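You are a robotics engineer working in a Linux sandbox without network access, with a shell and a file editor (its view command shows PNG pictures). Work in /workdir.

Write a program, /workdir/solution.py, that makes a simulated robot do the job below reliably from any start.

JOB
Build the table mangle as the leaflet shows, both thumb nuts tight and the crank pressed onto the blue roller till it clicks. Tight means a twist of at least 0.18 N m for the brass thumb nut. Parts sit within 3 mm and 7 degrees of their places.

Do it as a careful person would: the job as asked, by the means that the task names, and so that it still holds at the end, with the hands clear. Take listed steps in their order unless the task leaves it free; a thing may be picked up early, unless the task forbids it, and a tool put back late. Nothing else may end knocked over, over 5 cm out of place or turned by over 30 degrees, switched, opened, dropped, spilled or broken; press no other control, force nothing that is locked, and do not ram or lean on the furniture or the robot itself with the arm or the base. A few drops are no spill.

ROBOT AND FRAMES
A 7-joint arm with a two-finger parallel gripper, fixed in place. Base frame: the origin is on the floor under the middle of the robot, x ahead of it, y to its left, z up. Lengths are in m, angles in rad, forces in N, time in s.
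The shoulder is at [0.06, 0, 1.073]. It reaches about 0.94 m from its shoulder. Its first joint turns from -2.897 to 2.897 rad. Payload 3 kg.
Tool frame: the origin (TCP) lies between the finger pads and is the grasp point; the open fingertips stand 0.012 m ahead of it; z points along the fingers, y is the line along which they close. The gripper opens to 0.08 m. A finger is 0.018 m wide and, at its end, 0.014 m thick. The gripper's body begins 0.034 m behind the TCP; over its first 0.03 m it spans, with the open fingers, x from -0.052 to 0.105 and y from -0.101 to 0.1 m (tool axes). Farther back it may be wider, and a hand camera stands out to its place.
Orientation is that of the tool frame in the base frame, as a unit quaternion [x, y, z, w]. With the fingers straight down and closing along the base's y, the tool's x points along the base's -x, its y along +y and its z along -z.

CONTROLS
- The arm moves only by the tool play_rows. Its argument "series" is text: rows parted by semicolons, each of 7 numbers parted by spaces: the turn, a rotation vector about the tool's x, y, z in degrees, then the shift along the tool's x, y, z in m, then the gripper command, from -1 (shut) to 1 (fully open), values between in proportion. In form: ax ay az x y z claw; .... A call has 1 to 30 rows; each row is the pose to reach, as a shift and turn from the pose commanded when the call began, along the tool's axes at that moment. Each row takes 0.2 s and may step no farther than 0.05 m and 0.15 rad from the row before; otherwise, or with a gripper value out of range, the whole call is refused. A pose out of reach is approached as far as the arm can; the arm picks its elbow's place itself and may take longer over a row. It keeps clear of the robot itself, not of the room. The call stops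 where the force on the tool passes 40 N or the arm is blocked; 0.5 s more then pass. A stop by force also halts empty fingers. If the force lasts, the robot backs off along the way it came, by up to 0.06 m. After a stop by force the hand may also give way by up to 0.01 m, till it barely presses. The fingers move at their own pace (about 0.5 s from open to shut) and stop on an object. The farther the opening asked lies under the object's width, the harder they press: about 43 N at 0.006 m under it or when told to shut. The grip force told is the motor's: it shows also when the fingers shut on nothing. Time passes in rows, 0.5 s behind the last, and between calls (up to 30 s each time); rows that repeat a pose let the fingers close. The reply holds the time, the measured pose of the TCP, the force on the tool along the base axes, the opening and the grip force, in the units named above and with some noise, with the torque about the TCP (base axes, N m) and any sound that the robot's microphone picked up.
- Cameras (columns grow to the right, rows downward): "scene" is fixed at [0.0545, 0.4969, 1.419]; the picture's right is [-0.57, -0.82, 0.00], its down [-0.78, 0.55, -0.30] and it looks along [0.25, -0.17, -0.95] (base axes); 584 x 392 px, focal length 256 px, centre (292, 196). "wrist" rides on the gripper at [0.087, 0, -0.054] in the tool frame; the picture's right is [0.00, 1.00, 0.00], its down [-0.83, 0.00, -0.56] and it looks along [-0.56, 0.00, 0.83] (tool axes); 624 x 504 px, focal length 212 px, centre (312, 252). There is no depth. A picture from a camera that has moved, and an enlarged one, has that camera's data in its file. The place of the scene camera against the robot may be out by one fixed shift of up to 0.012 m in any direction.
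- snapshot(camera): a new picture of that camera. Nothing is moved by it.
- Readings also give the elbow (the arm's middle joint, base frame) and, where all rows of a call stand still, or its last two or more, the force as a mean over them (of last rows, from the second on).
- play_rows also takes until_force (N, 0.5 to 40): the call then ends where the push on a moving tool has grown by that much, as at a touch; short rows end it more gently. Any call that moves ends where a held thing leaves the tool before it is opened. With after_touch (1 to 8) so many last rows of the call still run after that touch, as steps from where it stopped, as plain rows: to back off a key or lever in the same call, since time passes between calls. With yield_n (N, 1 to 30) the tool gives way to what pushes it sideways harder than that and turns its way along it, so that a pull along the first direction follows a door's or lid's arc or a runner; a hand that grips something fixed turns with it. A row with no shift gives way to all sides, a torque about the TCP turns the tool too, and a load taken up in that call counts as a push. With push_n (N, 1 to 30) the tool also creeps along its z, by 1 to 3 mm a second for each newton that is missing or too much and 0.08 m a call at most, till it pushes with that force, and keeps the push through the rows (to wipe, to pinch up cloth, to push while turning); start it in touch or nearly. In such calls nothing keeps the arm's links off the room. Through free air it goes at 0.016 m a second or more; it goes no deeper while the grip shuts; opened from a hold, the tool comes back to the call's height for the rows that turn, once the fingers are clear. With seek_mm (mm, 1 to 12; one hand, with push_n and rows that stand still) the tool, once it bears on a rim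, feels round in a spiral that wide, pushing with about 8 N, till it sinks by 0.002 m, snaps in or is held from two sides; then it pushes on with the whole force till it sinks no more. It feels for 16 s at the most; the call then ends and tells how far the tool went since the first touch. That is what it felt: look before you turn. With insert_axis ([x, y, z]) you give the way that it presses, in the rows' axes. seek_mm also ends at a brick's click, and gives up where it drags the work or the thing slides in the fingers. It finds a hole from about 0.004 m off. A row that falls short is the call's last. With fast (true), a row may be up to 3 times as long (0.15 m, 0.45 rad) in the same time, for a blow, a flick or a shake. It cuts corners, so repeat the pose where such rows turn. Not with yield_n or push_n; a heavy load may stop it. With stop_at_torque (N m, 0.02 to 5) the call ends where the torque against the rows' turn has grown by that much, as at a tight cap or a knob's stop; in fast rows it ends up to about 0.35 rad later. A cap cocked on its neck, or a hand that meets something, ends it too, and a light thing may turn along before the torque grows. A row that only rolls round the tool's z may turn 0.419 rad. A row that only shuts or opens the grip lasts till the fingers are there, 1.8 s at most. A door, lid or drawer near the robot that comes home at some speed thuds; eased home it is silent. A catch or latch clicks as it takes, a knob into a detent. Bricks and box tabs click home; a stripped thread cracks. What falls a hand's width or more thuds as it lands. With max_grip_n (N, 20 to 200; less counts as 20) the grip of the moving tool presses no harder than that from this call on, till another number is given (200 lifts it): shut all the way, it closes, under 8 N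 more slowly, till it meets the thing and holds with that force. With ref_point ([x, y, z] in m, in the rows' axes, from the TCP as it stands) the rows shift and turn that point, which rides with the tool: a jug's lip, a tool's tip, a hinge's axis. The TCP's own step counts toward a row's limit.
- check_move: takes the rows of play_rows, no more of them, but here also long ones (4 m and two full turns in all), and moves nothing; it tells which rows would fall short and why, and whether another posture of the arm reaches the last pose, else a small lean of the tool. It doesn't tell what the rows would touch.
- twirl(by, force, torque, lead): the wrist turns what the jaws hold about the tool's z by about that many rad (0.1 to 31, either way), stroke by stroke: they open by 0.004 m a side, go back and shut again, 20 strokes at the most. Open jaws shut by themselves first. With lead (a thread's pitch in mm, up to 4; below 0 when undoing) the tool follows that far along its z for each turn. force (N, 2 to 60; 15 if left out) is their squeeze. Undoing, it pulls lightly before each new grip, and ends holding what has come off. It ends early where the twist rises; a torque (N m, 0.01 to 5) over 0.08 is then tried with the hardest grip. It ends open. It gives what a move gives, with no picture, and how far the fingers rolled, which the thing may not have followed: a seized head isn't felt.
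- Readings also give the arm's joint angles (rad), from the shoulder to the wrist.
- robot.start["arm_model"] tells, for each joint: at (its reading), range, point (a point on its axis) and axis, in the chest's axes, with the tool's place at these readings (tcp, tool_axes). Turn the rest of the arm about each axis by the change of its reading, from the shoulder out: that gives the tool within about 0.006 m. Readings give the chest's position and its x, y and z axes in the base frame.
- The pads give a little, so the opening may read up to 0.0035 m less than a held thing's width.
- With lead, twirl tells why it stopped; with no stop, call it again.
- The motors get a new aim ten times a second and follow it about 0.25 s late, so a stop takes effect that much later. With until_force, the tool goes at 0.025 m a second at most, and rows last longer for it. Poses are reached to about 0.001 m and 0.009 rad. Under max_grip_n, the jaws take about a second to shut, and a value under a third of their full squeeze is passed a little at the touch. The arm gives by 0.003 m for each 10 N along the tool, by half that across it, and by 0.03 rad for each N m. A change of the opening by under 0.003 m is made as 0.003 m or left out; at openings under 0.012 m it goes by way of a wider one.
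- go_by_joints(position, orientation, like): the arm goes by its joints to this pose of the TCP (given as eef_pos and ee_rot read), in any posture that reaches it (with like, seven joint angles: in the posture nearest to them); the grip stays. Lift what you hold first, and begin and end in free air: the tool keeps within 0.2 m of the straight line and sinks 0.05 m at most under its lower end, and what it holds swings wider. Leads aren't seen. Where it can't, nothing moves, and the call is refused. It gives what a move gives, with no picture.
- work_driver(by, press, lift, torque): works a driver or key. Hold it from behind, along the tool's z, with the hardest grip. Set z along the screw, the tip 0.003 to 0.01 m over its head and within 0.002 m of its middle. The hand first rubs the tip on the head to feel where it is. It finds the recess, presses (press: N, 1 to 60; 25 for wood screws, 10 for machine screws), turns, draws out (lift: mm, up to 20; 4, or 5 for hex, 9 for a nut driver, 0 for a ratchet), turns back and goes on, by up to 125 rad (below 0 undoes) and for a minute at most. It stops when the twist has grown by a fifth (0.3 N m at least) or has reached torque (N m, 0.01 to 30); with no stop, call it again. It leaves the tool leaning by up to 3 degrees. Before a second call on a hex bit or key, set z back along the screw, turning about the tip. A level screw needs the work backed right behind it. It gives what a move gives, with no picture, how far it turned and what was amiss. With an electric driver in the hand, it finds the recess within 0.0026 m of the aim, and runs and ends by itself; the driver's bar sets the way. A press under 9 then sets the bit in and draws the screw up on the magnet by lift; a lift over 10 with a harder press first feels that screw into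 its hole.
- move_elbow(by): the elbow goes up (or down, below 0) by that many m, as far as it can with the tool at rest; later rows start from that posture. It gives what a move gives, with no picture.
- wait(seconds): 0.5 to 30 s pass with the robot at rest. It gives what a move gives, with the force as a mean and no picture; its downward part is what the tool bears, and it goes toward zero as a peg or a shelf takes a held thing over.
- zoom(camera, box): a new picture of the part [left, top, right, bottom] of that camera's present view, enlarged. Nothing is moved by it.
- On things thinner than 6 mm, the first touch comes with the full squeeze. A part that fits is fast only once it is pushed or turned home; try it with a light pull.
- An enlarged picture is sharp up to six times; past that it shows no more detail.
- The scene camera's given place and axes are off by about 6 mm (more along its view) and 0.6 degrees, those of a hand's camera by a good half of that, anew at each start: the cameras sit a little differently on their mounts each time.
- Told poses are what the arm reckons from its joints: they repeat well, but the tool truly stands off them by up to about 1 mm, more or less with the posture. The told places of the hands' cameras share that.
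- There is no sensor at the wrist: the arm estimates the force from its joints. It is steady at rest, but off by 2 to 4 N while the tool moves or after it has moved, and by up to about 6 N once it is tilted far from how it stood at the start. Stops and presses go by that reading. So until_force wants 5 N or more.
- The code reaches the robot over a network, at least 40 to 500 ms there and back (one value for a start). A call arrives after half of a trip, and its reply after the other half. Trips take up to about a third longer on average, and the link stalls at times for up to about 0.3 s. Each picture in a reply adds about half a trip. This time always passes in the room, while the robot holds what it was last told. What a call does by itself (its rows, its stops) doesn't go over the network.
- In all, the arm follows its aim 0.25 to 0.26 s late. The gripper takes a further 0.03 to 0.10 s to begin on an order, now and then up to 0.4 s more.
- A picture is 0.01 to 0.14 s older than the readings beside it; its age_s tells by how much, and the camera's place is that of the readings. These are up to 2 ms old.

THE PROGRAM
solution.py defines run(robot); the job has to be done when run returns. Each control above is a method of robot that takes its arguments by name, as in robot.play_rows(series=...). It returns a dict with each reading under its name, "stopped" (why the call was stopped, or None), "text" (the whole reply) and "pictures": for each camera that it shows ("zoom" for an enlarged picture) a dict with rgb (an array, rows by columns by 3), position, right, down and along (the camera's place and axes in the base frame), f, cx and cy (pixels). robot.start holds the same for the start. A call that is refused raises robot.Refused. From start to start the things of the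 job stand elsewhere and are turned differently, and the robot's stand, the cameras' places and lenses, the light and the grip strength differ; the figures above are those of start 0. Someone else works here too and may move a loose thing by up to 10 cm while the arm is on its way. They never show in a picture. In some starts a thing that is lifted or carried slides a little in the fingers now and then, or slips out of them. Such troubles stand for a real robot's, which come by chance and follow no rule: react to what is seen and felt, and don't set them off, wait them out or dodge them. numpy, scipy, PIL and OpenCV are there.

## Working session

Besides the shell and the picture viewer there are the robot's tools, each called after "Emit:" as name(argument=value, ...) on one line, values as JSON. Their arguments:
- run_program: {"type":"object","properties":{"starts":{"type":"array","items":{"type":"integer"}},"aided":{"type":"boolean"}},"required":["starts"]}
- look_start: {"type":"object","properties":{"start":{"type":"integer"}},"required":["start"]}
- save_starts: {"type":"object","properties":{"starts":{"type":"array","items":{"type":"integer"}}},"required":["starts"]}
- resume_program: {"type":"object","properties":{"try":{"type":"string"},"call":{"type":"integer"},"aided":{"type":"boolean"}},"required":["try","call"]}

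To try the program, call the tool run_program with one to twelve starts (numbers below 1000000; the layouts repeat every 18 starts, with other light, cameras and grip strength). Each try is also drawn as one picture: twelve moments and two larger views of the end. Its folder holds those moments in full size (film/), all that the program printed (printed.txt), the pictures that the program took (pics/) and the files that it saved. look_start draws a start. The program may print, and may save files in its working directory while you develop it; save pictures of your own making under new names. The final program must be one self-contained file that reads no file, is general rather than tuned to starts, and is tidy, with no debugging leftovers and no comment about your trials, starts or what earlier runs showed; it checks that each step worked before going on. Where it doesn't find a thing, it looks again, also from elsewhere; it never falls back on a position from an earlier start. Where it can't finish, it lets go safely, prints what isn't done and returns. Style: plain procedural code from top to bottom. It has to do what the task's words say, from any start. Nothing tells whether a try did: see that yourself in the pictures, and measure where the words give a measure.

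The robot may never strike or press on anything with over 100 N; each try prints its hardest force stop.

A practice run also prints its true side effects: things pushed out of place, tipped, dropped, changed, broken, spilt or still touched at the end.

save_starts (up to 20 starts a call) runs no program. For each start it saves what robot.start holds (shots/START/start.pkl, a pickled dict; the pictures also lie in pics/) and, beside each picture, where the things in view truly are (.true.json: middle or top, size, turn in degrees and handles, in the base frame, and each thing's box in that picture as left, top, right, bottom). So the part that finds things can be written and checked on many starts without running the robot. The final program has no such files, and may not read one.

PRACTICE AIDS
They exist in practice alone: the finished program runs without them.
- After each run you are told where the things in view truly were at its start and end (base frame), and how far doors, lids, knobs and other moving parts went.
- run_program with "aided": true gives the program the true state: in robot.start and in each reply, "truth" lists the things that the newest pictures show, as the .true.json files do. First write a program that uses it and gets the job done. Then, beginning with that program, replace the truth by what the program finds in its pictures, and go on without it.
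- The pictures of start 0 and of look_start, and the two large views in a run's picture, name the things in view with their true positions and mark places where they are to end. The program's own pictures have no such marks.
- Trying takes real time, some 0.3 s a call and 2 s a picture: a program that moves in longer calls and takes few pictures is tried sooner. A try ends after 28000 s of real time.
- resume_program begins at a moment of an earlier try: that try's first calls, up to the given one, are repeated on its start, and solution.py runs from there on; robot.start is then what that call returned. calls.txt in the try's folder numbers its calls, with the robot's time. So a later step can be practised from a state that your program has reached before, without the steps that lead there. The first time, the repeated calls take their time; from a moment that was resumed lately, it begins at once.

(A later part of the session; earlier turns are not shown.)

```bash
cd /workdir; cat src/30_move.py src/40_see.py src/45_frame.py
```

```text
# ---------------------------------------------------------------- moving

FULL_OPENING = 80


def note(reply):
    """Keeps the readings of a reply."""
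    state.reply = reply
    state.tool = pose(reply["eef_pos"], Rotation.from_quat(reply["ee_rot"]).as_matrix())
    state.joints = np.array(reply["joint angles"])
    state.width = reply["grip_width"] / MM
    state.force = np.array(reply["ft_force"])
    state.heard += reply["text"].partition("heard:")[2].partition("\n")[0]
    return reply


def line(A, B, step, degrees=7.5):
    """Poses from A (left out) to B, at most step millimetres and so many degrees apart."""
    mm, angle = distance(A, B)
    count = int(np.ceil(max(mm / step, angle / degrees) - 1e-3))
    return [nudge(A, gap(B, A) * k / count) for k in range(1, count + 1)]


def series(path):
    claw = np.clip(2 * state.opening / FULL_OPENING - 1, -1, 1)
    rows = [inv(state.aim) @ T for T in path]
    return ";".join(" ".join("%.5f" % v for v in (*np.degrees(rotvec(T)), *T[:3, 3], claw)) for T in rows)


def check_hold(reply):
    if state.held and (state.width < min(3, state.held.width / 4) or "left the tool" in reply["text"]):
        state.slipped, state.held = Part(state.held.name, state.tool @ state.held.T), None
        raise Trouble("the %s has slipped out of the fingers" % state.slipped.name)


def play(path, **options):
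    """Runs the tool through the poses and tells whether it got to the end."""
    for first in range(0, len(path), 22):
        part = path[first:first + 22]
        reply = note(state.robot.play_rows(series=series(part), **options))
        short = "out of reach" in reply["text"]
        state.aim = state.tool if reply["stopped"] or short or "push_n" in options else part[-1]
        check_hold(reply)
        if reply["stopped"] or short:
            return False
    return True


def move(*goals, step=45):
    """Goes through free air in straight lines."""
    path = []
    for goal in goals:
        path += line(path[-1] if path else state.aim, goal, step)
    follow(path)


def follow(path):
    if not play(path + path[-1:]):
        raise Trouble("a move was cut short: %s" % (state.reply["stopped"] or "out of reach"))
    mm, degrees = distance(state.tool, state.aim)
    if mm > 2 or degrees > 0.8:
        state.aim = state.tool


def set_opening(mm, **options):
    state.opening = mm
    play([state.aim], **options)


def at_height(T, z):
    return pose([T[0, 3], T[1, 3], z], T[:3, :3])


def crossings(start, goal):
    """The two straight ways between two poses, turning about the vertical one way and the other; the shorter first."""
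    spin = (heading(goal[:, 1]) - heading(start[:, 1]) + 180) % 360 - 180
    for spin in spin, spin - np.copysign(360, spin):
        unspun = goal @ pose(R=goal[:3, :3].T) @ turn(Z, -spin) @ pose(R=goal[:3, :3])
        mm, degrees = distance(start, unspun)
        count = int(np.ceil(max(mm / 45, np.hypot(spin, degrees) / 7.8, 1)))
        steps = [(nudge(start, gap(unspun, start) * t), t * spin) for t in np.arange(1, count + 1) / count]
        yield [nudge(T, np.r_[0, 0, 0, 0, 0, np.radians(angle)]) for T, angle in steps]


def creep(goal, way, force, stride):
    """Goes slowly along a way to a pose till the push grows by so much, making up for the arm's own errors
    after each stride. Gives the millimetres that were left."""
    total = (goal - state.aim)[:3, 3] @ way / MM
    stops = [total, *np.linspace(total - min(5, total), 0, 1 + int(np.ceil((total - 5) / stride)))]
    if stride > total:
        stops = [total, 0]
    bias = np.zeros(3)
    for first, last in zip(stops, stops[1:]):
        start, end = (pose(-way * back * MM) @ goal for back in (first, last))
        if not play(line(pose(bias) @ start, pose(bias) @ end, 4), until_force=force):
            state.aim = pose(bias + way * ((state.tool - start)[:3, 3] @ way)) @ start
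            break
        miss = (end - state.tool)[:3, 3]
        bias = np.clip(bias + 0.6 * (miss - way * (miss @ way)), -2 * MM, 2 * MM)
    left = (goal - state.tool)[:3, 3] @ way / MM
    log('feel %.1f left %.1f F' % (total, left), state.force.round(1), state.reply['stopped'] and state.reply['stopped'][:40], g6(inv(state.frame) @ state.tool, inv(state.frame) @ goal))  # dev
    return left


def feel(goal, way, force, stride=12):
    """Creeps to a pose. The force reading wavers, so a stop on the way counts only where it comes again."""
    left = np.inf
    for _ in range(3):
        before, left = left, creep(goal, way, force, stride)
        if left < 2 or before - left < 1.5:
            break
    return left

# ---------------------------------------------------------------- pictures, and fitting shapes to their edges

WRIST_SIZE = np.array([624, 504])


@cache
def hand_shapes(opening):
    pads, fingers = hand_solids(opening)
    return make_shape(pads, 0.8), make_shape(fingers, 2.5)


def as_view(picture):
    """A picture with its camera's pose; for the hand's camera that is set right by the measured mount."""
    axes = Rotation.from_matrix(np.c_[picture["right"], picture["down"], picture["along"]]).as_matrix()
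    told = pose(picture["position"], axes)
    tool = told @ inv(CAMERA)
    pads, fingers = hand_shapes(round(state.width, 1))
    return SimpleNamespace(rgb=picture["rgb"], soft=cv2.GaussianBlur(picture["rgb"].astype(np.float32), (0, 0), 0.8),
                           told=told, camera=told @ state.mount, tool=tool, f=picture["f"], pads=pads,
                           centre=np.array([picture["cx"], picture["cy"]]), screens=[(fingers, tool), (BODY, tool)])


def project(view, points):
    Q = apply(inv(view.camera), points)
    return Q[..., :2] / np.maximum(Q[..., 2:], 0.01) * view.f + view.centre


def rays_to_height(view, pixels, z):
    """Where the pixels' rays meet the level z."""
    flat = (np.asarray(pixels) - view.centre) / view.f
    ray = np.concatenate([flat, np.ones_like(flat[..., :1])], -1) @ view.camera[:3, :3].T
    return view.camera[:3, 3] + ray * (z - view.camera[2, 3]) / np.minimum(ray[..., 2:], -0.02)


def sample(image, pixels):
    at = (pixels - 0.5).astype(np.float32)
    return cv2.remap(image, at[..., 0], at[..., 1], cv2.INTER_LINEAR, borderMode=cv2.BORDER_REPLICATE)


def inside(view, pixels, border=4):
    return ((pixels > border) & (pixels < np.array(view.rgb.shape[1::-1]) - border)).all(-1)


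def photo(points, margin=8):
    """A picture of the hand's camera, enlarged so that it just holds the points and a margin in millimetres."""
    Q = apply(inv(state.tool @ CAMERA @ state.mount), np.reshape(points, (-1, 3)))
    scale = state.focal / np.maximum(Q[:, 2:], 0.03)
    pixels = Q[:, :2] * scale + WRIST_SIZE / 2
    low = np.clip((pixels - margin * MM * scale).min(0), 0, WRIST_SIZE)
    high = np.clip((pixels + margin * MM * scale).max(0), 0, WRIST_SIZE)
    half = WRIST_SIZE / 2 * np.clip(((high - low) / WRIST_SIZE).max(), 1 / 6, 0.95)
    middle = np.clip((low + high) / 2, half, WRIST_SIZE - half)
    reply = state.robot.zoom(camera="wrist", box=[int(round(v)) for v in (*(middle - half), *(middle + half))])
    return as_view(reply["pictures"]["zoom"])


def edge_points(shape, T, view, screens):
    """The shape's edge points that show: in the camera's frame, in pixels, and their normals in the picture."""
    index = seen_edges(shape, T, view.camera[:3, 3], screens)
    to_camera = inv(view.camera) @ T
    Q = apply(to_camera, shape["p"][index])
    flat = Q[:, :2] / np.maximum(Q[:, 2:], 0.01)
    along = shape["along"][index] @ to_camera[:3, :3].T
    normal = unit(along[:, :2] - flat * along[:, 2:])[:, ::-1] * [-1, 1]
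    pixels = flat * view.f + view.centre
    keep = inside(view, pixels) & (Q[:, 2] > 0.02)
    return Q[keep], pixels[keep], normal[keep]


def nearest_edges(view, pixels, normal, reach):
    """How many pixels along its normal each point lies from a picture edge, and that edge's contrast."""
    steps = np.arange(-reach - 2, reach + 3)
    across = pixels[:, None] + steps[None, :, None] * normal[:, None]
    sideways = normal[:, None, ::-1] * [-1, 1]
    profile = sum(sample(view.soft, across + k * sideways) for k in (-2, 0, 2)) / 3
    slope = np.linalg.norm(profile[:, 2:] - profile[:, :-2], axis=2) / 2
    before, here, after = slope[:, :-2], slope[:, 1:-1], slope[:, 2:]
    contrast = ((here >= before) & (here > after)) * here / (profile[:, 2:-2].mean(2) + 25)
    best = (np.minimum(contrast, 0.15) * np.exp(-0.5 * (steps[2:-2] / (0.6 * reach)) ** 2)).argmax(1)
    pick = np.arange(len(best)), best
    between = 0.5 * (before - after)[pick] / np.minimum((before - 2 * here + after)[pick], -1e-6)
    return steps[2:-2][best] + np.clip(between, -0.5, 0.5), contrast[pick]


def trust(mm, degrees, axes=np.eye(3)):
    """The weight of a belief about a pose that holds to so many millimetres and degrees along the axes."""
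    spread = np.r_[np.broadcast_to(mm, 3) * MM, np.radians(np.broadcast_to(degrees, 3))]
    both_axes = np.kron(np.eye(2), axes[:3, :3])
    return both_axes @ np.diag(spread ** -2.0) @ both_axes.T


def fit(shape, T, views, belief, reaches=(3, 2, 1.5, 1, 0.7, 0.5), screens=(), anchor=None):
    """Draws a shape onto the edges in the views, searching so many millimetres round it in turn.
    Gives the pose, the share of the shape's edge points that lie on a picture edge, and the pose's weight."""
    anchor = T if anchor is None else anchor
    for reach_mm in reaches:
        H, b, hits = np.zeros((6, 6)), np.zeros(6), [np.zeros(5)]
        for view in views:
            Q, pixels, normal = edge_points(shape, T, view, [*view.screens, *screens])
            if len(Q) < 5:
                continue
            per_mm = view.f * MM / np.median(Q[:, 2])
            reach = max(3, int(reach_mm * per_mm))
            offset, contrast = nearest_edges(view, pixels, normal, reach)
            rate = np.c_[normal, -(normal * Q[:, :2]).sum(1) / Q[:, 2]] * (view.f / Q[:, 2:]) @ view.camera[:3, :3].T
            J = np.c_[rate, np.cross(apply(view.camera, Q) - T[:3, 3], rate)]
            weight = np.clip((contrast - 0.01) / 0.04, 0, 1) / (1 + (offset / (0.4 * reach)) ** 2) / 4
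            H += J.T @ (J * weight[:, None])
            b += J.T @ (weight * offset)
            hits.append(np.clip((contrast - 0.015) / 0.03, 0, 1) * (np.abs(offset) < max(1.3, 0.4 * per_mm)))
        T = nudge(T, np.linalg.solve(H + belief, b + belief @ gap(anchor, T)))
    return T, np.concatenate(hits).mean(), H


def best_fit(shape, guesses, views, belief, reaches, screens=()):
    return max((fit(shape, T, views, belief, reaches, screens) for T in guesses), key=lambda result: result[1])


def silhouette(view, shape, T):
    mask = np.zeros(view.rgb.shape[:2], np.uint8)
    for solid in shape["solids"]:
        pixels = np.clip(project(view, apply(T, solid)) - 0.5, -4000, 4000)
        cv2.fillConvexPoly(mask, cv2.convexHull(np.int32(pixels * 8)), 1, shift=3)
    return mask


def edge_maps(view, shrink):
    """For eight directions of an edge's normal, how surely one lies at each pixel of the shrunk picture."""
    small = cv2.resize(view.rgb.astype(np.float32), None, fx=1 / shrink, fy=1 / shrink, interpolation=cv2.INTER_AREA)
    small = cv2.GaussianBlur(small, (0, 0), 0.8)
    down, right = np.gradient(small, axis=(0, 1))
    a = np.arange(8)[:, None, None, None] * np.pi / 8
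    slope = np.linalg.norm(np.cos(a) * right + np.sin(a) * down, axis=3)
    return np.clip((slope / (small.mean(2) + 25) - 0.02) / 0.08, 0, 1) * (slope / (slope.max(0) + 1e-6)) ** 6


def search(shape, guesses, view, cell, window, keep, tint=None):
    """Slides each guess over the picture, in steps of cell and by up to window millimetres; gives the best few as
    (score, pose). With a tint, the pixels of the right colour, the shape's first solid has to lie on those."""
    middle, body = shape["corners"].mean(0), shape["solids"][0]
    core = 0.3 * body.mean(0) + 0.7 * body[::1 + len(body) // 12]
    if not guesses:
        return []
    per_mm = view.f * MM / np.median([apply(inv(view.camera) @ T, middle)[2] for T in guesses[::7]])
    shrink = max(1, cell * per_mm)
    reach = int(window * per_mm / shrink) + 1
    maps = edge_maps(view, shrink)
    tint = np.ones_like(maps[0]) if tint is None else cv2.resize(np.float32(tint), maps.shape[:0:-1])
    maps = np.pad([*maps, tint], ((0, 0), (reach + 1,) * 2, (reach + 1,) * 2)).astype(np.float32)
    slides = np.mgrid[-reach:reach + 1, -reach:reach + 1].reshape(2, -1).T

    def slid(layers, pixels):
        column, row = (pixels / shrink).astype(int).T + reach + 1
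        at = np.ravel_multi_index((layers, row, column), maps.shape, mode="clip")
        return maps.take(at[:, None] + slides @ [1, maps.shape[2]], mode="clip").mean(0)

    found = []
    for T in guesses:
        _, pixels, normal = edge_points(shape, T, view, ())
        if len(pixels) < 20:
            continue
        some = np.linspace(0, len(pixels) - 1, min(len(pixels), 90)).astype(int)
        direction = np.round(np.arctan2(normal[some, 1], normal[some, 0]) * 8 / np.pi).astype(int) % 8
        scores = slid(direction, pixels[some]) * (0.2 + 0.8 * slid(8, project(view, apply(T, core))))
        centre = apply(T, middle)
        moved = rays_to_height(view, project(view, centre) + slides[scores.argmax()] * shrink, centre[2])
        found.append((scores.max(), pose(moved - centre) @ T))
    return sorted(found, key=lambda item: -item[0])[:keep]

# ---------------------------------------------------------------- finding the frame and measuring the camera's mount

def red_patches(view, size):
    """The pixels that have the frame's red all round them."""
    r, g, b = np.moveaxis(view.soft + 8, -1, 0)
    red = (r > 1.55 * g) & (np.abs(g - b) < 0.3 * (r - g))
    return cv2.erode(red.astype(np.uint8), np.ones((size, size), np.uint8)) > 0


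def bench_heading(pictures):
    """In which direction from the shoulder the red parts lie, going by the first pictures."""
    points = [state.tool[:3, 3]]
    for view in map(as_view, pictures.values()):
        pixels = np.argwhere(red_patches(view, 3))[:, ::-1]
        points += list(rays_to_height(view, pixels, state.shoulder[2] - 0.32))
    return np.mean(np.percentile([heading(point - state.shoulder) for point in points], (2, 70)))


def frame_guesses(view):
    """Poses that the frame may have, going by the largest red patches in a view from well above it."""
    rows, columns = np.nonzero(red_patches(view, 13))
    cells, counts = np.unique(np.c_[columns, rows] // 36, axis=0, return_counts=True)
    seeds = (cells[np.argsort(-counts)[:8]] + 0.5) * 36
    return [pose(rays_to_height(view, seed, view.camera[2, 3] - depth)) @ turn(Z, yaw)
            for seed in seeds for depth in (0.41, 0.45, 0.49) for yaw in range(0, 360, 8)]


def adjust_mount(frame_fits, pad_fits):
    """Sets the camera's mount and the frame's pose so that all the fits, each a (view, pose, weight), agree."""
    terms = []
    for fits, doubt in (frame_fits, trust(0.5, 0.08)), (pad_fits, trust(0.1, 0.5)):
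        for view, T, H in fits:
            weight = np.linalg.inv(np.linalg.inv(H + trust(50, 20)) + np.linalg.inv(doubt))
            terms.append((view, inv(view.camera) @ T, np.linalg.cholesky(weight).T, fits is pad_fits))

    def misses(d):
        mount, frame = nudge(np.eye(4), d[:6]), nudge(state.frame, d[6:])
        rows = [root @ gap(view.told @ mount @ seen, view.tool if pads else frame) for view, seen, root, pads in terms]
        return np.concatenate(rows + [np.sqrt(trust(4, 0.5)) @ d[:6], frame[:2, 2] / np.radians(0.02)])

    d = least_squares(misses, np.zeros(12), x_scale=MM).x
    state.mount, state.frame = nudge(np.eye(4), d[:6]), nudge(state.frame, d[6:])
    return misses(d)


def calibrate(frame_views, pad_views):
    """Measures the mount from views of the frame and of the finger pads; gives the worst share of edges found."""
    frame_fits, pad_fits = [], []
    for wide in True, True, True, False, False:
        shares = []
        for fits, views in (frame_fits, frame_views), (pad_fits, pad_views):
            fits.clear()
            for view in views:
                view.camera = view.told @ state.mount
                if views is frame_views:
                    shape, middle, offsets = FRAME, state.frame, box((-4, 4), (-4, 4), (0,))
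                    belief, reaches = trust(10, 2), (8, 6, 4, 3, 2, 1.5, 1)[0 if wide else 4:]
                else:
                    view.screens = []
                    shape, middle, offsets = view.pads, view.tool, box((-3, 3), (-2, 0, 2), range(-8, 9, 2))
                    belief, reaches = trust(3, 0.5), (2, 1.5, 1, 0.7, 0.5, 0.3)[0 if wide else 3:]
                guesses = [middle] + [middle @ shift(*offset) for offset in offsets if wide]
                T, share, H = best_fit(shape, guesses, [view], belief, reaches)
                fits.append((view, T, H))
                shares.append(share)
            misses = adjust_mount(frame_fits, pad_fits)
        log('calibrated', np.round(shares, 2), 'chi %.0f' % (misses ** 2).sum(), g6(state.mount, np.eye(4))) if not wide else None  # dev
    return min(shares)
```

```bash
cd /workdir; cat src/50_find.py src/55_room.py
```

```text
# ---------------------------------------------------------------- finding the loose parts

SMALL = "brass bearing", "black bearing", "thumb nut", "spring"
LARGE = "feed shelf", "gutter", "top bar", "plain roller", "blue roller"
YAWS = {"thumb nut": (0, 15), "spring": (0,), "brass bearing": range(0, 180, 12), "black bearing": range(0, 180, 12),
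        "crank": range(0, 360, 8), "blue roller": range(0, 360, 4)}


def on_board(points):
    """Points in millimetres on the work board, counted from where the frame stood at first."""
    return apply(inv(state.board), points) / MM


def middle_of(name):
    return SHAPES[name]["span"].mean(0)


def within(points, T, span):
    flat = apply(inv(T), points)[..., :2] / MM
    return ((flat > span[:, 0]) & (flat < span[:, 1])).all(-1)


def ground_at(points):
    """The height of the table, the board or the frame's base under the points."""
    on_base = within(points, state.frame, BASE_SPAN)
    return state.board[2, 3] + (BASE_HEIGHT * on_base - BOARD_HEIGHT * ~within(points, state.board, BOARD_SPAN)) * MM


def resting(name, T, spot):
    """The part, turned like T, let down with its middle over a spot."""
    T = pose(spot - T[:3, :3] @ middle_of(name), T[:3, :3])
    corners = apply(T, SHAPES[name]["corners"])
    return pose([0, 0, (ground_at(corners) - corners[:, 2]).max()]) @ T


def usual_turns(name):
    sides = (np.eye(4), turn(X, 180)) if name == "crank" else (np.eye(4),)
    return [turn(Z, yaw) @ side for side in sides for yaw in YAWS.get(name, range(0, 180, 4))]


def all_turns(name):
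    """Turns that cover every way in which a part can lie; a long one does not stand on end."""
    if name.endswith("roller"):
        return [T @ turn(Y, pitch) for T in usual_turns(name) for pitch in (-16, -8, 0, 8, 16)]
    ups = [turn(Y, np.degrees(np.arccos(1 - 2 * k / 170))) @ turn(Z, 137.508 * k) for k in np.arange(170) + 0.5]
    if name in ("thumb nut", "spring"):
        return [inv(up) for up in ups if name != "spring" or up[2, 2] > -0.1]
    ups = [up for up in ups if (up[2, 1] >= 0 or name == "crank") and (name not in LARGE or abs(up[2, 0]) < 0.5)]
    return [turn(Z, yaw) @ up for up in ups for yaw in range(0, 360, 6 if name in LARGE else 15)]


def board_colour(view):
    pixels = project(view, apply(state.board, box(range(-390, 460, 15), range(-265, -60, 15), (0,)) * MM))
    return np.median(sample(view.soft, pixels[inside(view, pixels)][None])[0], axis=0)


def tinted(name, pixels):
    """Which pixels have the part's colour, going by the board's grey."""
    r, g, b = np.moveaxis(pixels / state.grey, -1, 0)
    warm, light = (r - b) / (r + b + 0.3), (r + g + b) / 3
    red = (r > 1.5 * g) & (np.abs(g - b) < 0.35 * (r - g))
    grey, yellow = np.abs(warm) < 0.13, ((warm > 0.13) | (warm > 0.03) & (light > 1.6)) & ~red
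    black = grey & (light < 0.9)
    return {"gutter": grey, "spring": grey, "top bar": red, "blue roller": warm < -0.13, "black bearing": black,
            "crank": yellow | black}.get(name, yellow)


def colour_share(name, view, T):
    """How well the part's outline is filled with its colour; a spring mirrors much of what is round it."""
    mask = cv2.erode(silhouette(view, SHAPES[name], T), np.ones((3, 3), np.uint8)) > 0
    for screen, place in view.screens:
        mask &= silhouette(view, screen, place) == 0
    share = tinted(name, view.soft[mask]).mean() if mask.any() else 0
    return min(1, share / (0.55 if name == "spring" else 0.8))


def widened(mask, pixels):
    size = 2 * int(round(pixels)) + 1
    return cv2.dilate(mask.astype(np.uint8), cv2.getStructuringElement(cv2.MORPH_ELLIPSE, (size, size))) > 0


def scale_of(view):
    """Pixels for each millimetre on the board."""
    return view.f * MM / (view.camera[2, 3] - state.board[2, 3])


def stray_edges(view, things):
    """The pixels of sharp edges on the work area that no known thing accounts for."""
    pixels = np.dstack(np.meshgrid(*map(np.arange, view.rgb.shape[1::-1]))) + 0.5
    x, y, _ = np.moveaxis(on_board(rays_to_height(view, pixels, state.board[2, 3])), -1, 0)
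    inward = np.minimum(np.minimum(x - BOARD_SPAN[0, 0], BOARD_SPAN[0, 1] - x),
                        np.minimum(y - BOARD_SPAN[1, 0], BOARD_SPAN[1, 1] - y))
    known = np.abs(inward - 2) < 3
    above_base = {"solids": FRAME["solids"][1:]}
    for shape, T in [(above_base, state.frame), (HOLDERS, state.board), (BASKETS, state.board), *state.leaflet,
                     *view.screens, *things]:
        known |= silhouette(view, shape, T) > 0
    columns, rows = edge_points(FRAME, state.frame, view, ())[1].astype(int).T
    known[rows, columns] = True
    detail = np.linalg.norm(view.soft - cv2.GaussianBlur(view.soft, (0, 0), 1.2), axis=2)
    sharp = detail > 0.06 * (view.soft.mean(2) + 25)
    work_area = (np.abs(x - 10) < 550) & (y > -312) & (y < 130)
    return sharp & work_area & ~widened(known, 3.5 * scale_of(view))


def over_board(view, mask):
    """The pixels of a mask as points just over the board."""
    return rays_to_height(view, np.argwhere(mask)[:, ::-1] + 0.5, state.board[2, 3] + 8 * MM)


def lead_of(name):
    """How much better an odd pose has to fit than the usual one; a spring's coils offer edges everywhere."""
    return 0.14 if name == "spring" else 0.06


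def refine(name, guesses, views, screens):
    """The best of the guesses, drawn onto the views, with the share of its edges and colour that they bear out."""
    if not guesses:
        return None, 0, 0
    shape, level = SHAPES[name], trust((6, 6, 0.3), (0.1, 0.1, 8))
    reaches = np.array([3, 2.5, 2, 1.5, 1, 0.7]) * (2.2 if name in LARGE else 1.5 if name == "crank" else 1)
    T, share, _ = best_fit(shape, guesses, views, level, reaches, screens)
    if name in LARGE:
        guesses = [T] + [slid for _, slid in search(shape, [T], views[0], 1.5, 45, 1, tinted(name, views[0].soft))]
        T, share, _ = best_fit(shape, guesses, views, level, reaches[2:], screens)
    leaning = best_fit(shape, [T, *guesses], views, trust((6, 6, 3), 3 if name in LARGE else 8), reaches, screens)
    if leaning[1] > share + lead_of(name):
        T, share, _ = leaning
    return T, share, colour_share(name, views[0], T)


def guess_near(name, turns, spot, window, view, keep, lift=0):
    guesses = [raised(resting(name, T, spot), lift) for T in turns]
    return search(SHAPES[name], guesses, view, 1 if name in SMALL else 2, window, keep, tinted(name, view.soft))


def large_parts(views, names, things):
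    """The best match in the views for each of the named large parts, if it is good enough."""
    hunches = {name: [] for name in names}
    for view in views:
        points = over_board(view, stray_edges(view, things))
        cells, counts = np.unique(np.round(points[:, :2] / 0.09), axis=0, return_counts=True)
        for x, y in cells[counts > 25 * scale_of(view) ** 2] * 0.09:
            for name in names:
                found = guess_near(name, usual_turns(name), np.array([x, y, state.board[2, 3]]), 50, view, 2)
                hunches[name] += [(score, T, view) for score, T in found]
    matches = []
    for name in names:
        for _, T, view in sorted(hunches[name], key=lambda hunch: -hunch[0])[:8]:
            spot = apply(T, middle_of(name))
            others = [other for other in views if other is not view and inside(other, project(other, spot), 30)]
            T, edges, colour = refine(name, [T], [view] + others, things)
            shown = max(inside(v, project(v, apply(T, SHAPES[name]["p"]))).mean() for v in views)
            matches.append((edges * colour * shown, name, T))
    found = {}
    for score, name, T in sorted(matches, key=lambda match: -match[0]):
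        others = [(FRAME, state.frame), *things, *placed(found.values())]
        if score > 0.4 and name not in found and least_room(SHAPES[name], T, others) > -4:
            log('   large %s %.2f' % (name, score), on_board(apply(T, middle_of(name))).round())  # dev
            found[name] = Part(name, T)
    return list(found.values())


def stray_spots(views, things):
    """Where something lies that is not among the known things, the plainest and those by the board first:
    its place, its length and how much of it has the colour of each kind of part."""
    patches = []
    for view in views:
        stray = stray_edges(view, things)
        count, labels = cv2.connectedComponents(widened(stray, 4.5 * scale_of(view)).astype(np.uint8))
        patches += [(view, stray & (labels == k)) for k in range(1, count)]
    spots = []
    for view, mask in sorted(patches, key=lambda patch: -patch[1].sum() / scale_of(patch[0]) ** 2):
        points = over_board(view, mask)
        (x, y), sides, _ = cv2.minAreaRect(np.float32(points[:, :2] / MM))
        place = np.array([x * MM, y * MM, ground_at(np.array([x * MM, y * MM, 0])) + 8 * MM])
        if len(points) > 20 * scale_of(view) ** 2 and min(sides) > 7:
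            if all(np.linalg.norm(place - other.place) > max(18, 0.4 * other.length) * MM for other in spots):
                spots.append(SimpleNamespace(place=place, length=max(sides), area=len(points) / scale_of(view) ** 2,
                                             tints={name: tinted(name, view.soft[mask]).mean() for name in SHAPES}))
    return sorted(spots, key=lambda spot: not within(spot.place, state.board, BOARD_SPAN + [[-40, 40], [-40, 10]]))

# ---------------------------------------------------------------- room for the hand, and ways through it

AMPLE = 30


def clearance(shape, T, other, place):
    """Millimetres between two shapes (a little less near corners), up to AMPLE; below zero they overlap."""
    least = AMPLE
    to_other = inv(place) @ T
    for moved, fixed, between in (shape, other, to_other), (other, shape, inv(to_other)):
        low, high = fixed["span"] + [[-AMPLE * MM], [AMPLE * MM]]
        corners = apply(between, moved["box"])
        if (corners.min(0) > high).any() or (corners.max(0) < low).any():
            return AMPLE
        points = apply(between, moved["skin"])
        points = points[((points > low) & (points < high)).all(1)]
        if len(points):
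            least = min(least, -depth_in(fixed, points).max() / MM)
    return least


def ground():
    """The board, the table, the walls at its ends and what stands behind the board."""
    return [(shape, state.board) for shape in (BOARD, TABLE, BASKETS, *WALLS)] + state.leaflet


def placed(parts):
    return [(SHAPES[part.name], part.T) for part in parts]


def standing(but=None):
    """The parts, the frame and the board's holders, as (shape, pose)."""
    return placed(part for part in state.built + state.loose if part is not but) + [
        (FRAME, state.frame), (HOLDERS, state.board)]


def least_room(shape, T, things):
    return min([AMPLE] + [clearance(shape, T, *thing) for thing in things])


def hand_room(tool, opening, but=None):
    """The hand's least clearance. The fingers may come close to the ground and to the part named,
    and their own clearance counts double, as their place is well known."""
    return min(least_room(PALM, tool, ground() + standing()),
               2 * least_room(hand_shapes(round(opening))[1], tool, standing(but)))


def room_above(tool):
    """The palm's least clearance on its way down to a pose from high above."""
    return min(least_room(PALM, raised(tool, mm), ground() + standing()) for mm in range(25, 150, 25))


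def free_room(tool):
    """The least clearance of the hand and of what it holds."""
    things = ground() + standing()
    moving = [(PALM, tool), (hand_shapes(round(max(state.width, state.opening)))[1], tool)]
    if state.held:
        moving.append((SHAPES[state.held.name], tool @ state.held.T))
    return min(least_room(shape, T, things) for shape, T in moving)


def in_reach(*tools):
    return reach_margins(tools)[1].min() > 0.08


def arm_follows(path):
    return follows(path, state.joints, min(0.04, joint_margin(state.joints) - 0.02))


def raise_elbow():
    """The elbow drifts aside as the arm goes to and fro; this brings it up again."""
    upright, margin = elbow_up(state.tool)
    sunk = np.diff(arm_chain([state.joints, upright[0]])[2][:, 3, 2])[0]
    if sunk > 0.012 and margin[0] > 0.1 and abs(state.joints[4]) < 1.5:
        note(state.robot.move_elbow(by=float(sunk)))
        log('elbow %.3f' % sunk, state.joints, g6(state.tool, state.aim))  # dev


def glide(goal):
    """Goes straight to a pose, well above everything."""
    for path in crossings(state.aim, goal):
        if arm_follows(path):
            return follow(path)
    raise Trouble("the arm cannot get to a pose")


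def keeps_clear(start, path, room):
    return all(free_room(T) >= room for A, B in zip([start] + path, path) for T in line(A, B, 20, 8))


def way_to(goal, then=()):
    """The lowest way to a pose that keeps clear of everything: up, across and down, or straight where it is near.
    It has to leave the arm in a posture in which it can then go on through some further poses."""
    onward = [T for A, B in zip([goal, *then], then) for T in line(A, B, 15)]
    at_start, at_goal, aloft = (min(18, min(map(free_room, poses)) - 1.5)
                                for poses in ([state.aim], [goal], [raised(state.aim, 300), raised(goal, 300)]))
    mm, degrees = distance(state.aim, goal)
    straight = line(state.aim, goal, 15)
    if mm < 90 and degrees < 20 and arm_follows(straight + onward):
        if keeps_clear(state.aim, straight, min(at_start, at_goal)):
            return straight
    lowest = max(state.aim[2, 3], goal[2, 3])
    for z in lowest, *np.arange(lowest + 0.02, max(lowest + 0.07, state.board[2, 3] + 0.36), 0.02):
        start, end = at_height(state.aim, z), at_height(goal, z)
        up, down = line(state.aim, start, 30), line(end, goal, 25)
        for across in crossings(start, end):
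            if arm_follows(up + across + down + onward):
                if not keeps_clear(start, across, aloft):
                    break
                free = keeps_clear(state.aim, up, min(at_start, 1.5)) and keeps_clear(end, down, min(at_goal, 4))
                return up + across + down if free else None
    return None


def easy_poses(near):
    """Upright poses of the tool, in the direction of a pose from the shoulder, at which the arm has much play."""
    out = pose(state.shoulder) @ turn(Z, heading(near[:3, 3] - state.shoulder))
    return [at_height(out @ shift(mm), state.board[2, 3] + height * MM) @ pointing_down(yaw)
            for height, mm in ((130, 450), (220, 500), (290, 440)) for yaw in (180, 90, -90)]


def stepping_stones(goal):
    """The easy poses from which the arm gets to a pose."""
    stones = easy_poses(goal)
    for easy, joints in zip(stones, elbow_up(stones)[0]):
        end = at_height(goal, max(easy[2, 3], goal[2, 3]))
        if any(follows(across + line(end, goal, 25), joints, 0.1) for across in crossings(easy, end)):
            yield easy


def approachable(tool):
    """Whether the hand can come down to a pose; where it leans far, the arm may have no way into that posture."""
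    return room_above(tool) > 6 and (tilt_of(-tool[:3, 2]) < 20 or next(stepping_stones(tool), None) is not None)


def swing_over(goal):
    """Goes by the joints to a pose over the goal, in the posture that suits it best; tells whether there was room."""
    least = min(25, free_room(state.aim) - 1.5)
    for height, roll in product((290, 230, 170, 110), (0, -2, 2)):
        over = at_height(goal, max(goal[2, 3], state.board[2, 3] + height * MM))
        (joints,), (margin,) = elbow_up(goal, roll)
        joints, on_the_way = track(line(goal, over, 25), joints)
        swing = arm_chain(np.linspace(state.joints, joints, 30))[0]
        if min(margin, on_the_way) > 0.06 and all(free_room(T) > least for T in swing[1:]):
            reply = note(state.robot.go_by_joints(position=over[:3, 3].tolist(), like=joints.tolist(),
                                                  orientation=Rotation.from_matrix(over[:3, :3]).as_quat().tolist()))
            log('SWING', joints, state.joints, g6(state.tool, over))  # dev
            state.aim = state.tool
            check_hold(reply)
            return True
    return False


def travel(goal, then=()):
    """Goes to a pose; where the arm cannot get there at once, by way of an easier one or by its joints."""
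    for attempt in range(5):
        if free_room(state.aim) > 6:
            raise_elbow()
        if (way := way_to(goal, then)) is not None:
            return follow(way)
        log('DETOUR', state.joints, on_board(state.aim[:3, 3]), on_board(goal[:3, 3]), free_room(goal)); checkpoint()  # dev
        if attempt not in (1, 3) or not swing_over(goal):
            stones = chain(stepping_stones(goal), easy_poses(state.aim))
            ways = (way_to(easy) for easy in stones if free_room(easy) > 18 and max(distance(easy, state.aim)) > 5)
            follow(next((way for way in ways if way), []))
    raise Trouble("no clear way was found")


def carry_to(goal, then):
    """Carries the held part low over the board till it is in front of its place, and lifts it only there."""
    front = pose(state.frame[:3, 1] * (-130 * MM - apply(inv(state.frame), goal[:3, 3])[1])) @ goal
    low = at_height(front, state.aim[2, 3] + 10 * MM)
    if goal[2, 3] > low[2, 3] + 60 * MM and distance(low, state.aim)[0] > 80 and free_room(low) > 20:
        follow(way_to(low, [front, goal, *then]) or [])
    travel(goal, then)


def draw_back():
    """Leaves a tight place by the way that the hand came in."""
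    if state.way_back is not None:
        (way, start), state.way_back = state.way_back, None
        move(pose(way * max(0, (start - state.aim)[:3, 3] @ way)) @ state.aim, step=10)


def back_out(mm):
    """Draws the open hand back along its fingers."""
    state.way_back = -state.aim[:3, 2], state.aim @ shift(z=-mm)
    draw_back()
```

```bash
cd /workdir; cat src/60_look.py src/65_survey.py
```

```text
# ---------------------------------------------------------------- looking

def pointing_down(yaw, tilt=0):
    """Fingers down, the camera's side toward the heading yaw; a tilt above zero lifts the camera's side."""
    return turn(Z, yaw) @ turn(X, 180) @ turn(Y, tilt)


def extent(name, T):
    return apply(T, SHAPES[name]["box"])


def some_points(part):
    skin = SHAPES[part.name]["skin"]
    return apply(part.T, skin[::1 + len(skin) // 40])


def in_sight(points, tool, but=None):
    """The share of the points that nothing hides from the hand's camera."""
    eye = (tool @ CAMERA)[:3, 3]
    hidden = np.zeros(len(points), bool)
    for shape, T in standing(but):
        if shape is not HOLDERS:
            hidden |= hidden_by(shape, apply(inv(T), points), apply(inv(T), eye))
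    return 1 - hidden.mean()


def look_at(spot, radius, part=None, unlike=None, needed=True):
    """Two pictures of a spot's surroundings, from two places a little apart that show most of the part there.
    Unlike is a view from whose side they are not to be taken. Unless they are needed, there may be none."""
    points = spot + box((-radius, radius), (-radius, radius), (-8, 12)) * MM
    targets = some_points(part) if part else spot + box((-8, 8), (-8, 8), (6,)) * MM
    options = []
    for height in np.array([0, 45, 110]) + max(140, 1.6 * radius):
        for slant in 22, 40:
            for yaw in range(0, 360, 30):
                eye = pose(spot) @ turn(Z, yaw) @ shift(height * np.tan(np.radians(slant)), 0, height)
                if unlike is None or unit(unlike.camera[:2, 3] - spot[:2]) @ eye[:2, 0] < 0.2:
                    pair = [eye @ shift(y=side * 0.28 * height) @ pointing_down(0) @ pose(-CAMERA[:3, 3]) for side in ENDS]
                    options.append(SimpleNamespace(cost=height + 3 * slant, pair=pair))
    joints, margins = elbow_up([option.pair for option in options])
    for option, q, margin in zip(options, joints[::2], margins.reshape(-1, 2).min(1)):
        option.cost += 25 * abs(q[6] - state.joints[6]) + 400 * max(0, 0.22 - margin) if margin > 0.08 else np.inf
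    best, least = None, np.inf
    for option in sorted(options, key=lambda option: option.cost):
        if option.cost >= least:
            break
        cost = option.cost + 300 * sum(1 - in_sight(targets, tool, part) for tool in option.pair)
        if cost < least and all(free_room(tool) > 22 and room_above(tool) > 10 for tool in option.pair):
            best, least = option, cost
    if best is None and needed:
        raise Trouble("there is no clear view of a part")
    views = []
    for tool in sorted(best.pair if best else [], key=lambda tool: distance(tool, state.aim)[0]):
        travel(tool)
        views.append(photo(points, 0))
    return views


def find_frame():
    """Looks down on the bench till the frame shows, then measures it and the camera's mount from three sides."""
    bench = bench_heading(state.robot.start["pictures"])
    for aside, out in (0, 440), (18, 390), (-18, 390), (0, 480), (40, 310), (-40, 310):
        above = pose(state.shoulder) @ turn(Z, bench + aside) @ shift(out, 0, 50) @ pointing_down(180, out / 20 - 12)
        glide(above)
        view = photo(apply(above, box((-900, 900), (-900, 900), (100,)) * MM))
        guesses = [T for _, T in search(ROUGH_FRAME, frame_guesses(view), view, 4, 50, 6)]
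        if not guesses:
            continue
        rough, share, _ = best_fit(FRAME, guesses, [view], trust(30, (0.3, 0.3, 8)), (14, 12, 10, 8, 6, 6))
        log('overview', bench, aside, share)  # dev
        if share > 0.6 and measure_frame(pose(rough[:3, 3]) @ turn(Z, heading(rough[:, 0]))):
            state.board, view.camera = state.frame, view.told @ state.mount
            return find_leaflet(view)
    raise Trouble("the mangle's frame was not found")


def measure_frame(rough):
    facing = heading(state.shoulder - rough[:3, 3])
    front = heading(-rough[:, 1])
    front += 180 * (np.cos(np.radians(front - facing)) < 0)
    frame_views, pad_views = [], []
    for side in 0, -70, 70:
        tool = pose(rough[:3, 3]) @ turn(Z, front) @ shift(15, 0, 290) @ pointing_down(side)
        if not in_reach(tool):
            return False
        glide(tool)
        frame_views.append(photo(apply(rough, FRAME["corners"]), 8 if side else 22))
        if side:
            set_opening(70 if side < 0 else 30)
            pad_views.append(photo(apply(state.tool, hand_shapes(round(state.width))[0]["corners"]), 8))
            state.opening = FULL_OPENING
        else:
            guesses = [raised(rough, z) @ shift(y=-9) @ turn(Z, half + yaw) @ shift(y=9)
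                       for z in range(-36, 37, 9) for half in (0, 180) for yaw in range(-6, 7, 2)]
            guesses = [T for _, T in search(ROUGH_FRAME, guesses, frame_views[0], 2, 30, 4)]
            rough, share, _ = best_fit(FRAME, guesses, frame_views, trust(20, (1, 1, 5)), (6, 4, 3, 2, 1.5))
            if share < 0.6:
                return False
    state.frame = rough
    return calibrate(frame_views, pad_views) > 0.5


def find_leaflet(view):
    """Measures where the leaflet stands, for the hand to keep clear of it; looks again from elsewhere if need be."""
    guesses = [state.board @ shift(x, y, -BOARD_HEIGHT) @ turn(Z, yaw)
               for x in range(-140, 221, 40) for y in range(70, 211, 20) for yaw in range(-24, 25, 3)]
    for aside in 0, -130, 130, 0:
        found = [T for _, T in search(LEAFLET, guesses, view, 4, 16, 40)] or guesses[:1]
        T, share, _ = best_fit(LEAFLET, found, [view], trust((30, 30, 0.3), (0.1, 0.1, 8)), (14, 12, 10, 8, 6, 6),
                               [(FRAME, state.frame)])
        log('leaflet %.2f' % share, g6(T, state.frame), on_board(T[:3, 3]))  # dev
        if share > 0.7:
            state.leaflet = [(LEAFLET_STAND, T)]
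            return
        glide(state.board @ shift(aside, -120, 330) @ pointing_down(-90, 10))
        view = photo(apply(state.board, box((-400, 450), (0, 300), (0, 260)) * MM))
    raise Trouble("the leaflet, which the hand has to keep clear of, was not found")


def survey_views(aside):
    """Three overlapping pictures of the whole board from above; the camera stands aside by so many millimetres."""
    views = []
    for x in sorted((-270, 30, 320), reverse=bool(on_board(state.tool[:3, 3])[0] > 30)):
        tools = [state.board @ shift(x * inward + aside, y, 360) @ pointing_down(-90, tilt) @ pose(-CAMERA[:3, 3])
                 for inward, y, tilt in ((1, -160, 20), (1, -170, 10), (0.85, -190, 0), (0.7, -220, 0))]
        travel(next((tool for tool in tools if in_reach(tool)), tools[-1]))
        views.append(photo(apply(state.board, box((x - 225, x + 225), (-335, 110), (0,)) * MM), 0))
    return views

# ---------------------------------------------------------------- keeping track of the loose parts

def radius_of(name):
    return np.linalg.norm(np.diff(SHAPES[name]["span"], axis=0)) / 2 / MM


def centre_of(part):
    return apply(part.T, middle_of(part.name))


def lean_of(name, T):
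    """Degrees by which a part leans out of the way that it usually lies."""
    if name.endswith("roller"):
        return abs(tilt_of(T[:3, 0]) - 90)
    lean = tilt_of(T[:3, 2])
    return min(lean, 180 - lean) if name in ("spring", "crank") else lean


def missing():
    """The names of the parts whose whereabouts are not known."""
    names = [step.name for step in STEPS]
    for part in state.built + state.loose + [state.held] * bool(state.held):
        names.remove(part.name)
    return names


def at_heights(name, T, view):
    """Poses that look alike in a view: the part a little higher or lower on its line of sight."""
    ray = apply(T, middle_of(name)) - view.camera[:3, 3]
    return [pose(ray / ray[2] * mm * MM) @ T for mm in (0, -4, 4, -8, 8)]


def plausible(part, views, but):
    """Whether a part could lie there: mostly in sight, not in another part and not sunk in the ground."""
    return (max(in_sight(some_points(part), view.tool, but) for view in views) > 0.5
            and least_room(SHAPES[part.name], part.T, ground()[:2] + standing(but)[:-1]) > -3.5)


def odd_guesses(name, spot, window, views):
    """Poses of a part that has tumbled, or leans on something."""
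    lifts = (0, 14) if name in LARGE else (0,)
    return [T for view in views for lift in lifts
            for _, guess in guess_near(name, all_turns(name), spot, window, view, 5, lift)
            for T in at_heights(name, guess, view)]


def best_match(names, spot, views, but=None):
    """Which of the named parts lies near a spot, and how, with the share of it that the views bear out."""
    best, most = None, 0.5
    for odd, name in product((False, True), dict.fromkeys(names)):
        window = 16 if but or name in SMALL else 40
        if not odd:
            guesses = [T for _, T in guess_near(name, usual_turns(name), spot, window, views[0], 4)]
        elif most < (0.78 if name in SMALL else 0.62) or lean_of(best.name, best.T) > 10:
            guesses = odd_guesses(name, spot, window, views)
        else:
            continue
        T, edges, colour = refine(name, guesses + ([but.T] if but else []), views, standing(but))
        if T is not None: log('   %s %s e%.2f c%.2f lean %.0f' % (name, odd, edges, colour, lean_of(name, T)), plausible(Part(name, T), views, but))  # dev
        lead = lead_of(name) if odd and best and lean_of(best.name, best.T) < 10 else 0
        if edges * colour > most + lead and plausible(Part(name, T), views, but):
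            best, most = Part(name, T), edges * colour
    if best and best.name == "spring" and best.T[2, 2] < 0:
        best.T = best.T @ shift(z=24) @ turn(X, 180)
    seen_log(best, most, spot, views)  # dev
    return best, most


def locate(part):
    """Measures how a loose part lies, from a second side if need be. Tells whether it is there, or else forgets it."""
    views = [None]
    for _ in range(2):
        views = look_at(centre_of(part), radius_of(part.name) + 10, part, views[0])
        match, score = best_match([part.name], centre_of(part), views, part)
        if score > 0.58:
            part.T = match.T
            return True
    state.loose.remove(part)
    return False


def follow_frame(views, reaches, mm):
    """The frame stands loose on the board. Where the views show that it has slid by more than so many millimetres,
    it and all that is in it are taken to stand there."""
    T, share, _ = fit(FRAME, state.frame, views, trust((6, 6, 0.7), (0.1, 0.1, 3)), reaches, placed(state.built + state.loose))
    slid = at_height(pose(T[:3, 3]) @ turn(Z, heading(T[:, 0])), state.frame[2, 3]) @ inv(state.frame)
    ends = apply(state.frame, box((-UPRIGHT_X, UPRIGHT_X), (0,), (0,)) * MM)
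    if share > 0.5 and np.abs(apply(slid, ends) - ends).max() > mm * MM:
        log('FRAME MOVED %.2f' % share, g6(inv(state.board) @ slid @ state.frame, np.eye(4)))  # dev
        state.frame = slid @ state.frame
        for part in state.built:
            part.T = slid @ part.T
    return T


def still_there(part, views):
    views = sorted(views, key=lambda view: np.linalg.norm(project(view, centre_of(part)) - WRIST_SIZE / 2))[:1]
    T, edges, colour = refine(part.name, [part.T], views, standing(part))
    log('   still', part.name, '%.2f %.2f' % (edges, colour), '%.1f' % distance(T, part.T)[0])  # dev
    return edges * min(colour / 0.75, 1) > 0.4 and distance(T, part.T)[0] < 7


def look_into(spot, wanted):
    """Goes close to a spot, to see whether one of the wanted parts lies there."""
    names = [name for name in wanted if spot.tints[name] > (0.15 if name == "black bearing" else 0.4)]
    large = [name for name in names if name in LARGE and spot.length > 60]
    small = [name for name in names if name not in LARGE]
    log('spot', on_board(spot.place).round(), 'len %.0f area %.0f' % (spot.length, spot.area), large, small)  # dev
    for names, radius in (large, 135), (small, 70 if "crank" in small else 36):
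        views = names and look_at(spot.place, radius, needed=False)
        match, score = best_match(names, spot.place, views) if views else (None, 0)
        if match:
            return match, score
    return None, 0


def survey():
    """Looks over the whole board for the missing parts, each time from a little elsewhere,
    and goes close to whatever lies there unexplained."""
    state.opening = FULL_OPENING
    views = survey_views((0, -70, 70)[state.surveys % 3])
    state.surveys += 1
    state.grey = np.median([board_colour(view) for view in views], axis=0)
    keep_views(views, 'wide')  # dev
    follow_frame(views, (9, 7, 5, 4, 3, 3), 3)
    state.loose = [part for part in state.loose if still_there(part, views)]
    for part in large_parts(views, [name for name in missing() if name in LARGE], placed(state.built + state.loose)):
        state.loose.append(part)
        if state.surveys > 1:
            locate(part)
    log('survey, large done; missing', missing())  # dev
    tried, doubtful = [], []
    while missing() and len(tried) < 24:
        spot = next((spot for spot in stray_spots(views, placed(state.built + state.loose))
                     if all(np.linalg.norm(spot.place - place) > 10 * MM for place in tried)), None)
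        if spot is None:
            break
        tried.append(spot.place)
        match, score = look_into(spot, missing())
        if match:
            (state.loose if score > 0.68 else doubtful).append(match)
    for match in doubtful:
        if match.name in missing() and least_room(SHAPES[match.name], match.T, placed(state.loose)) > -3:
            state.loose.append(match)
    state.unfound = missing()
    log('survey done; missing', missing())  # dev
```

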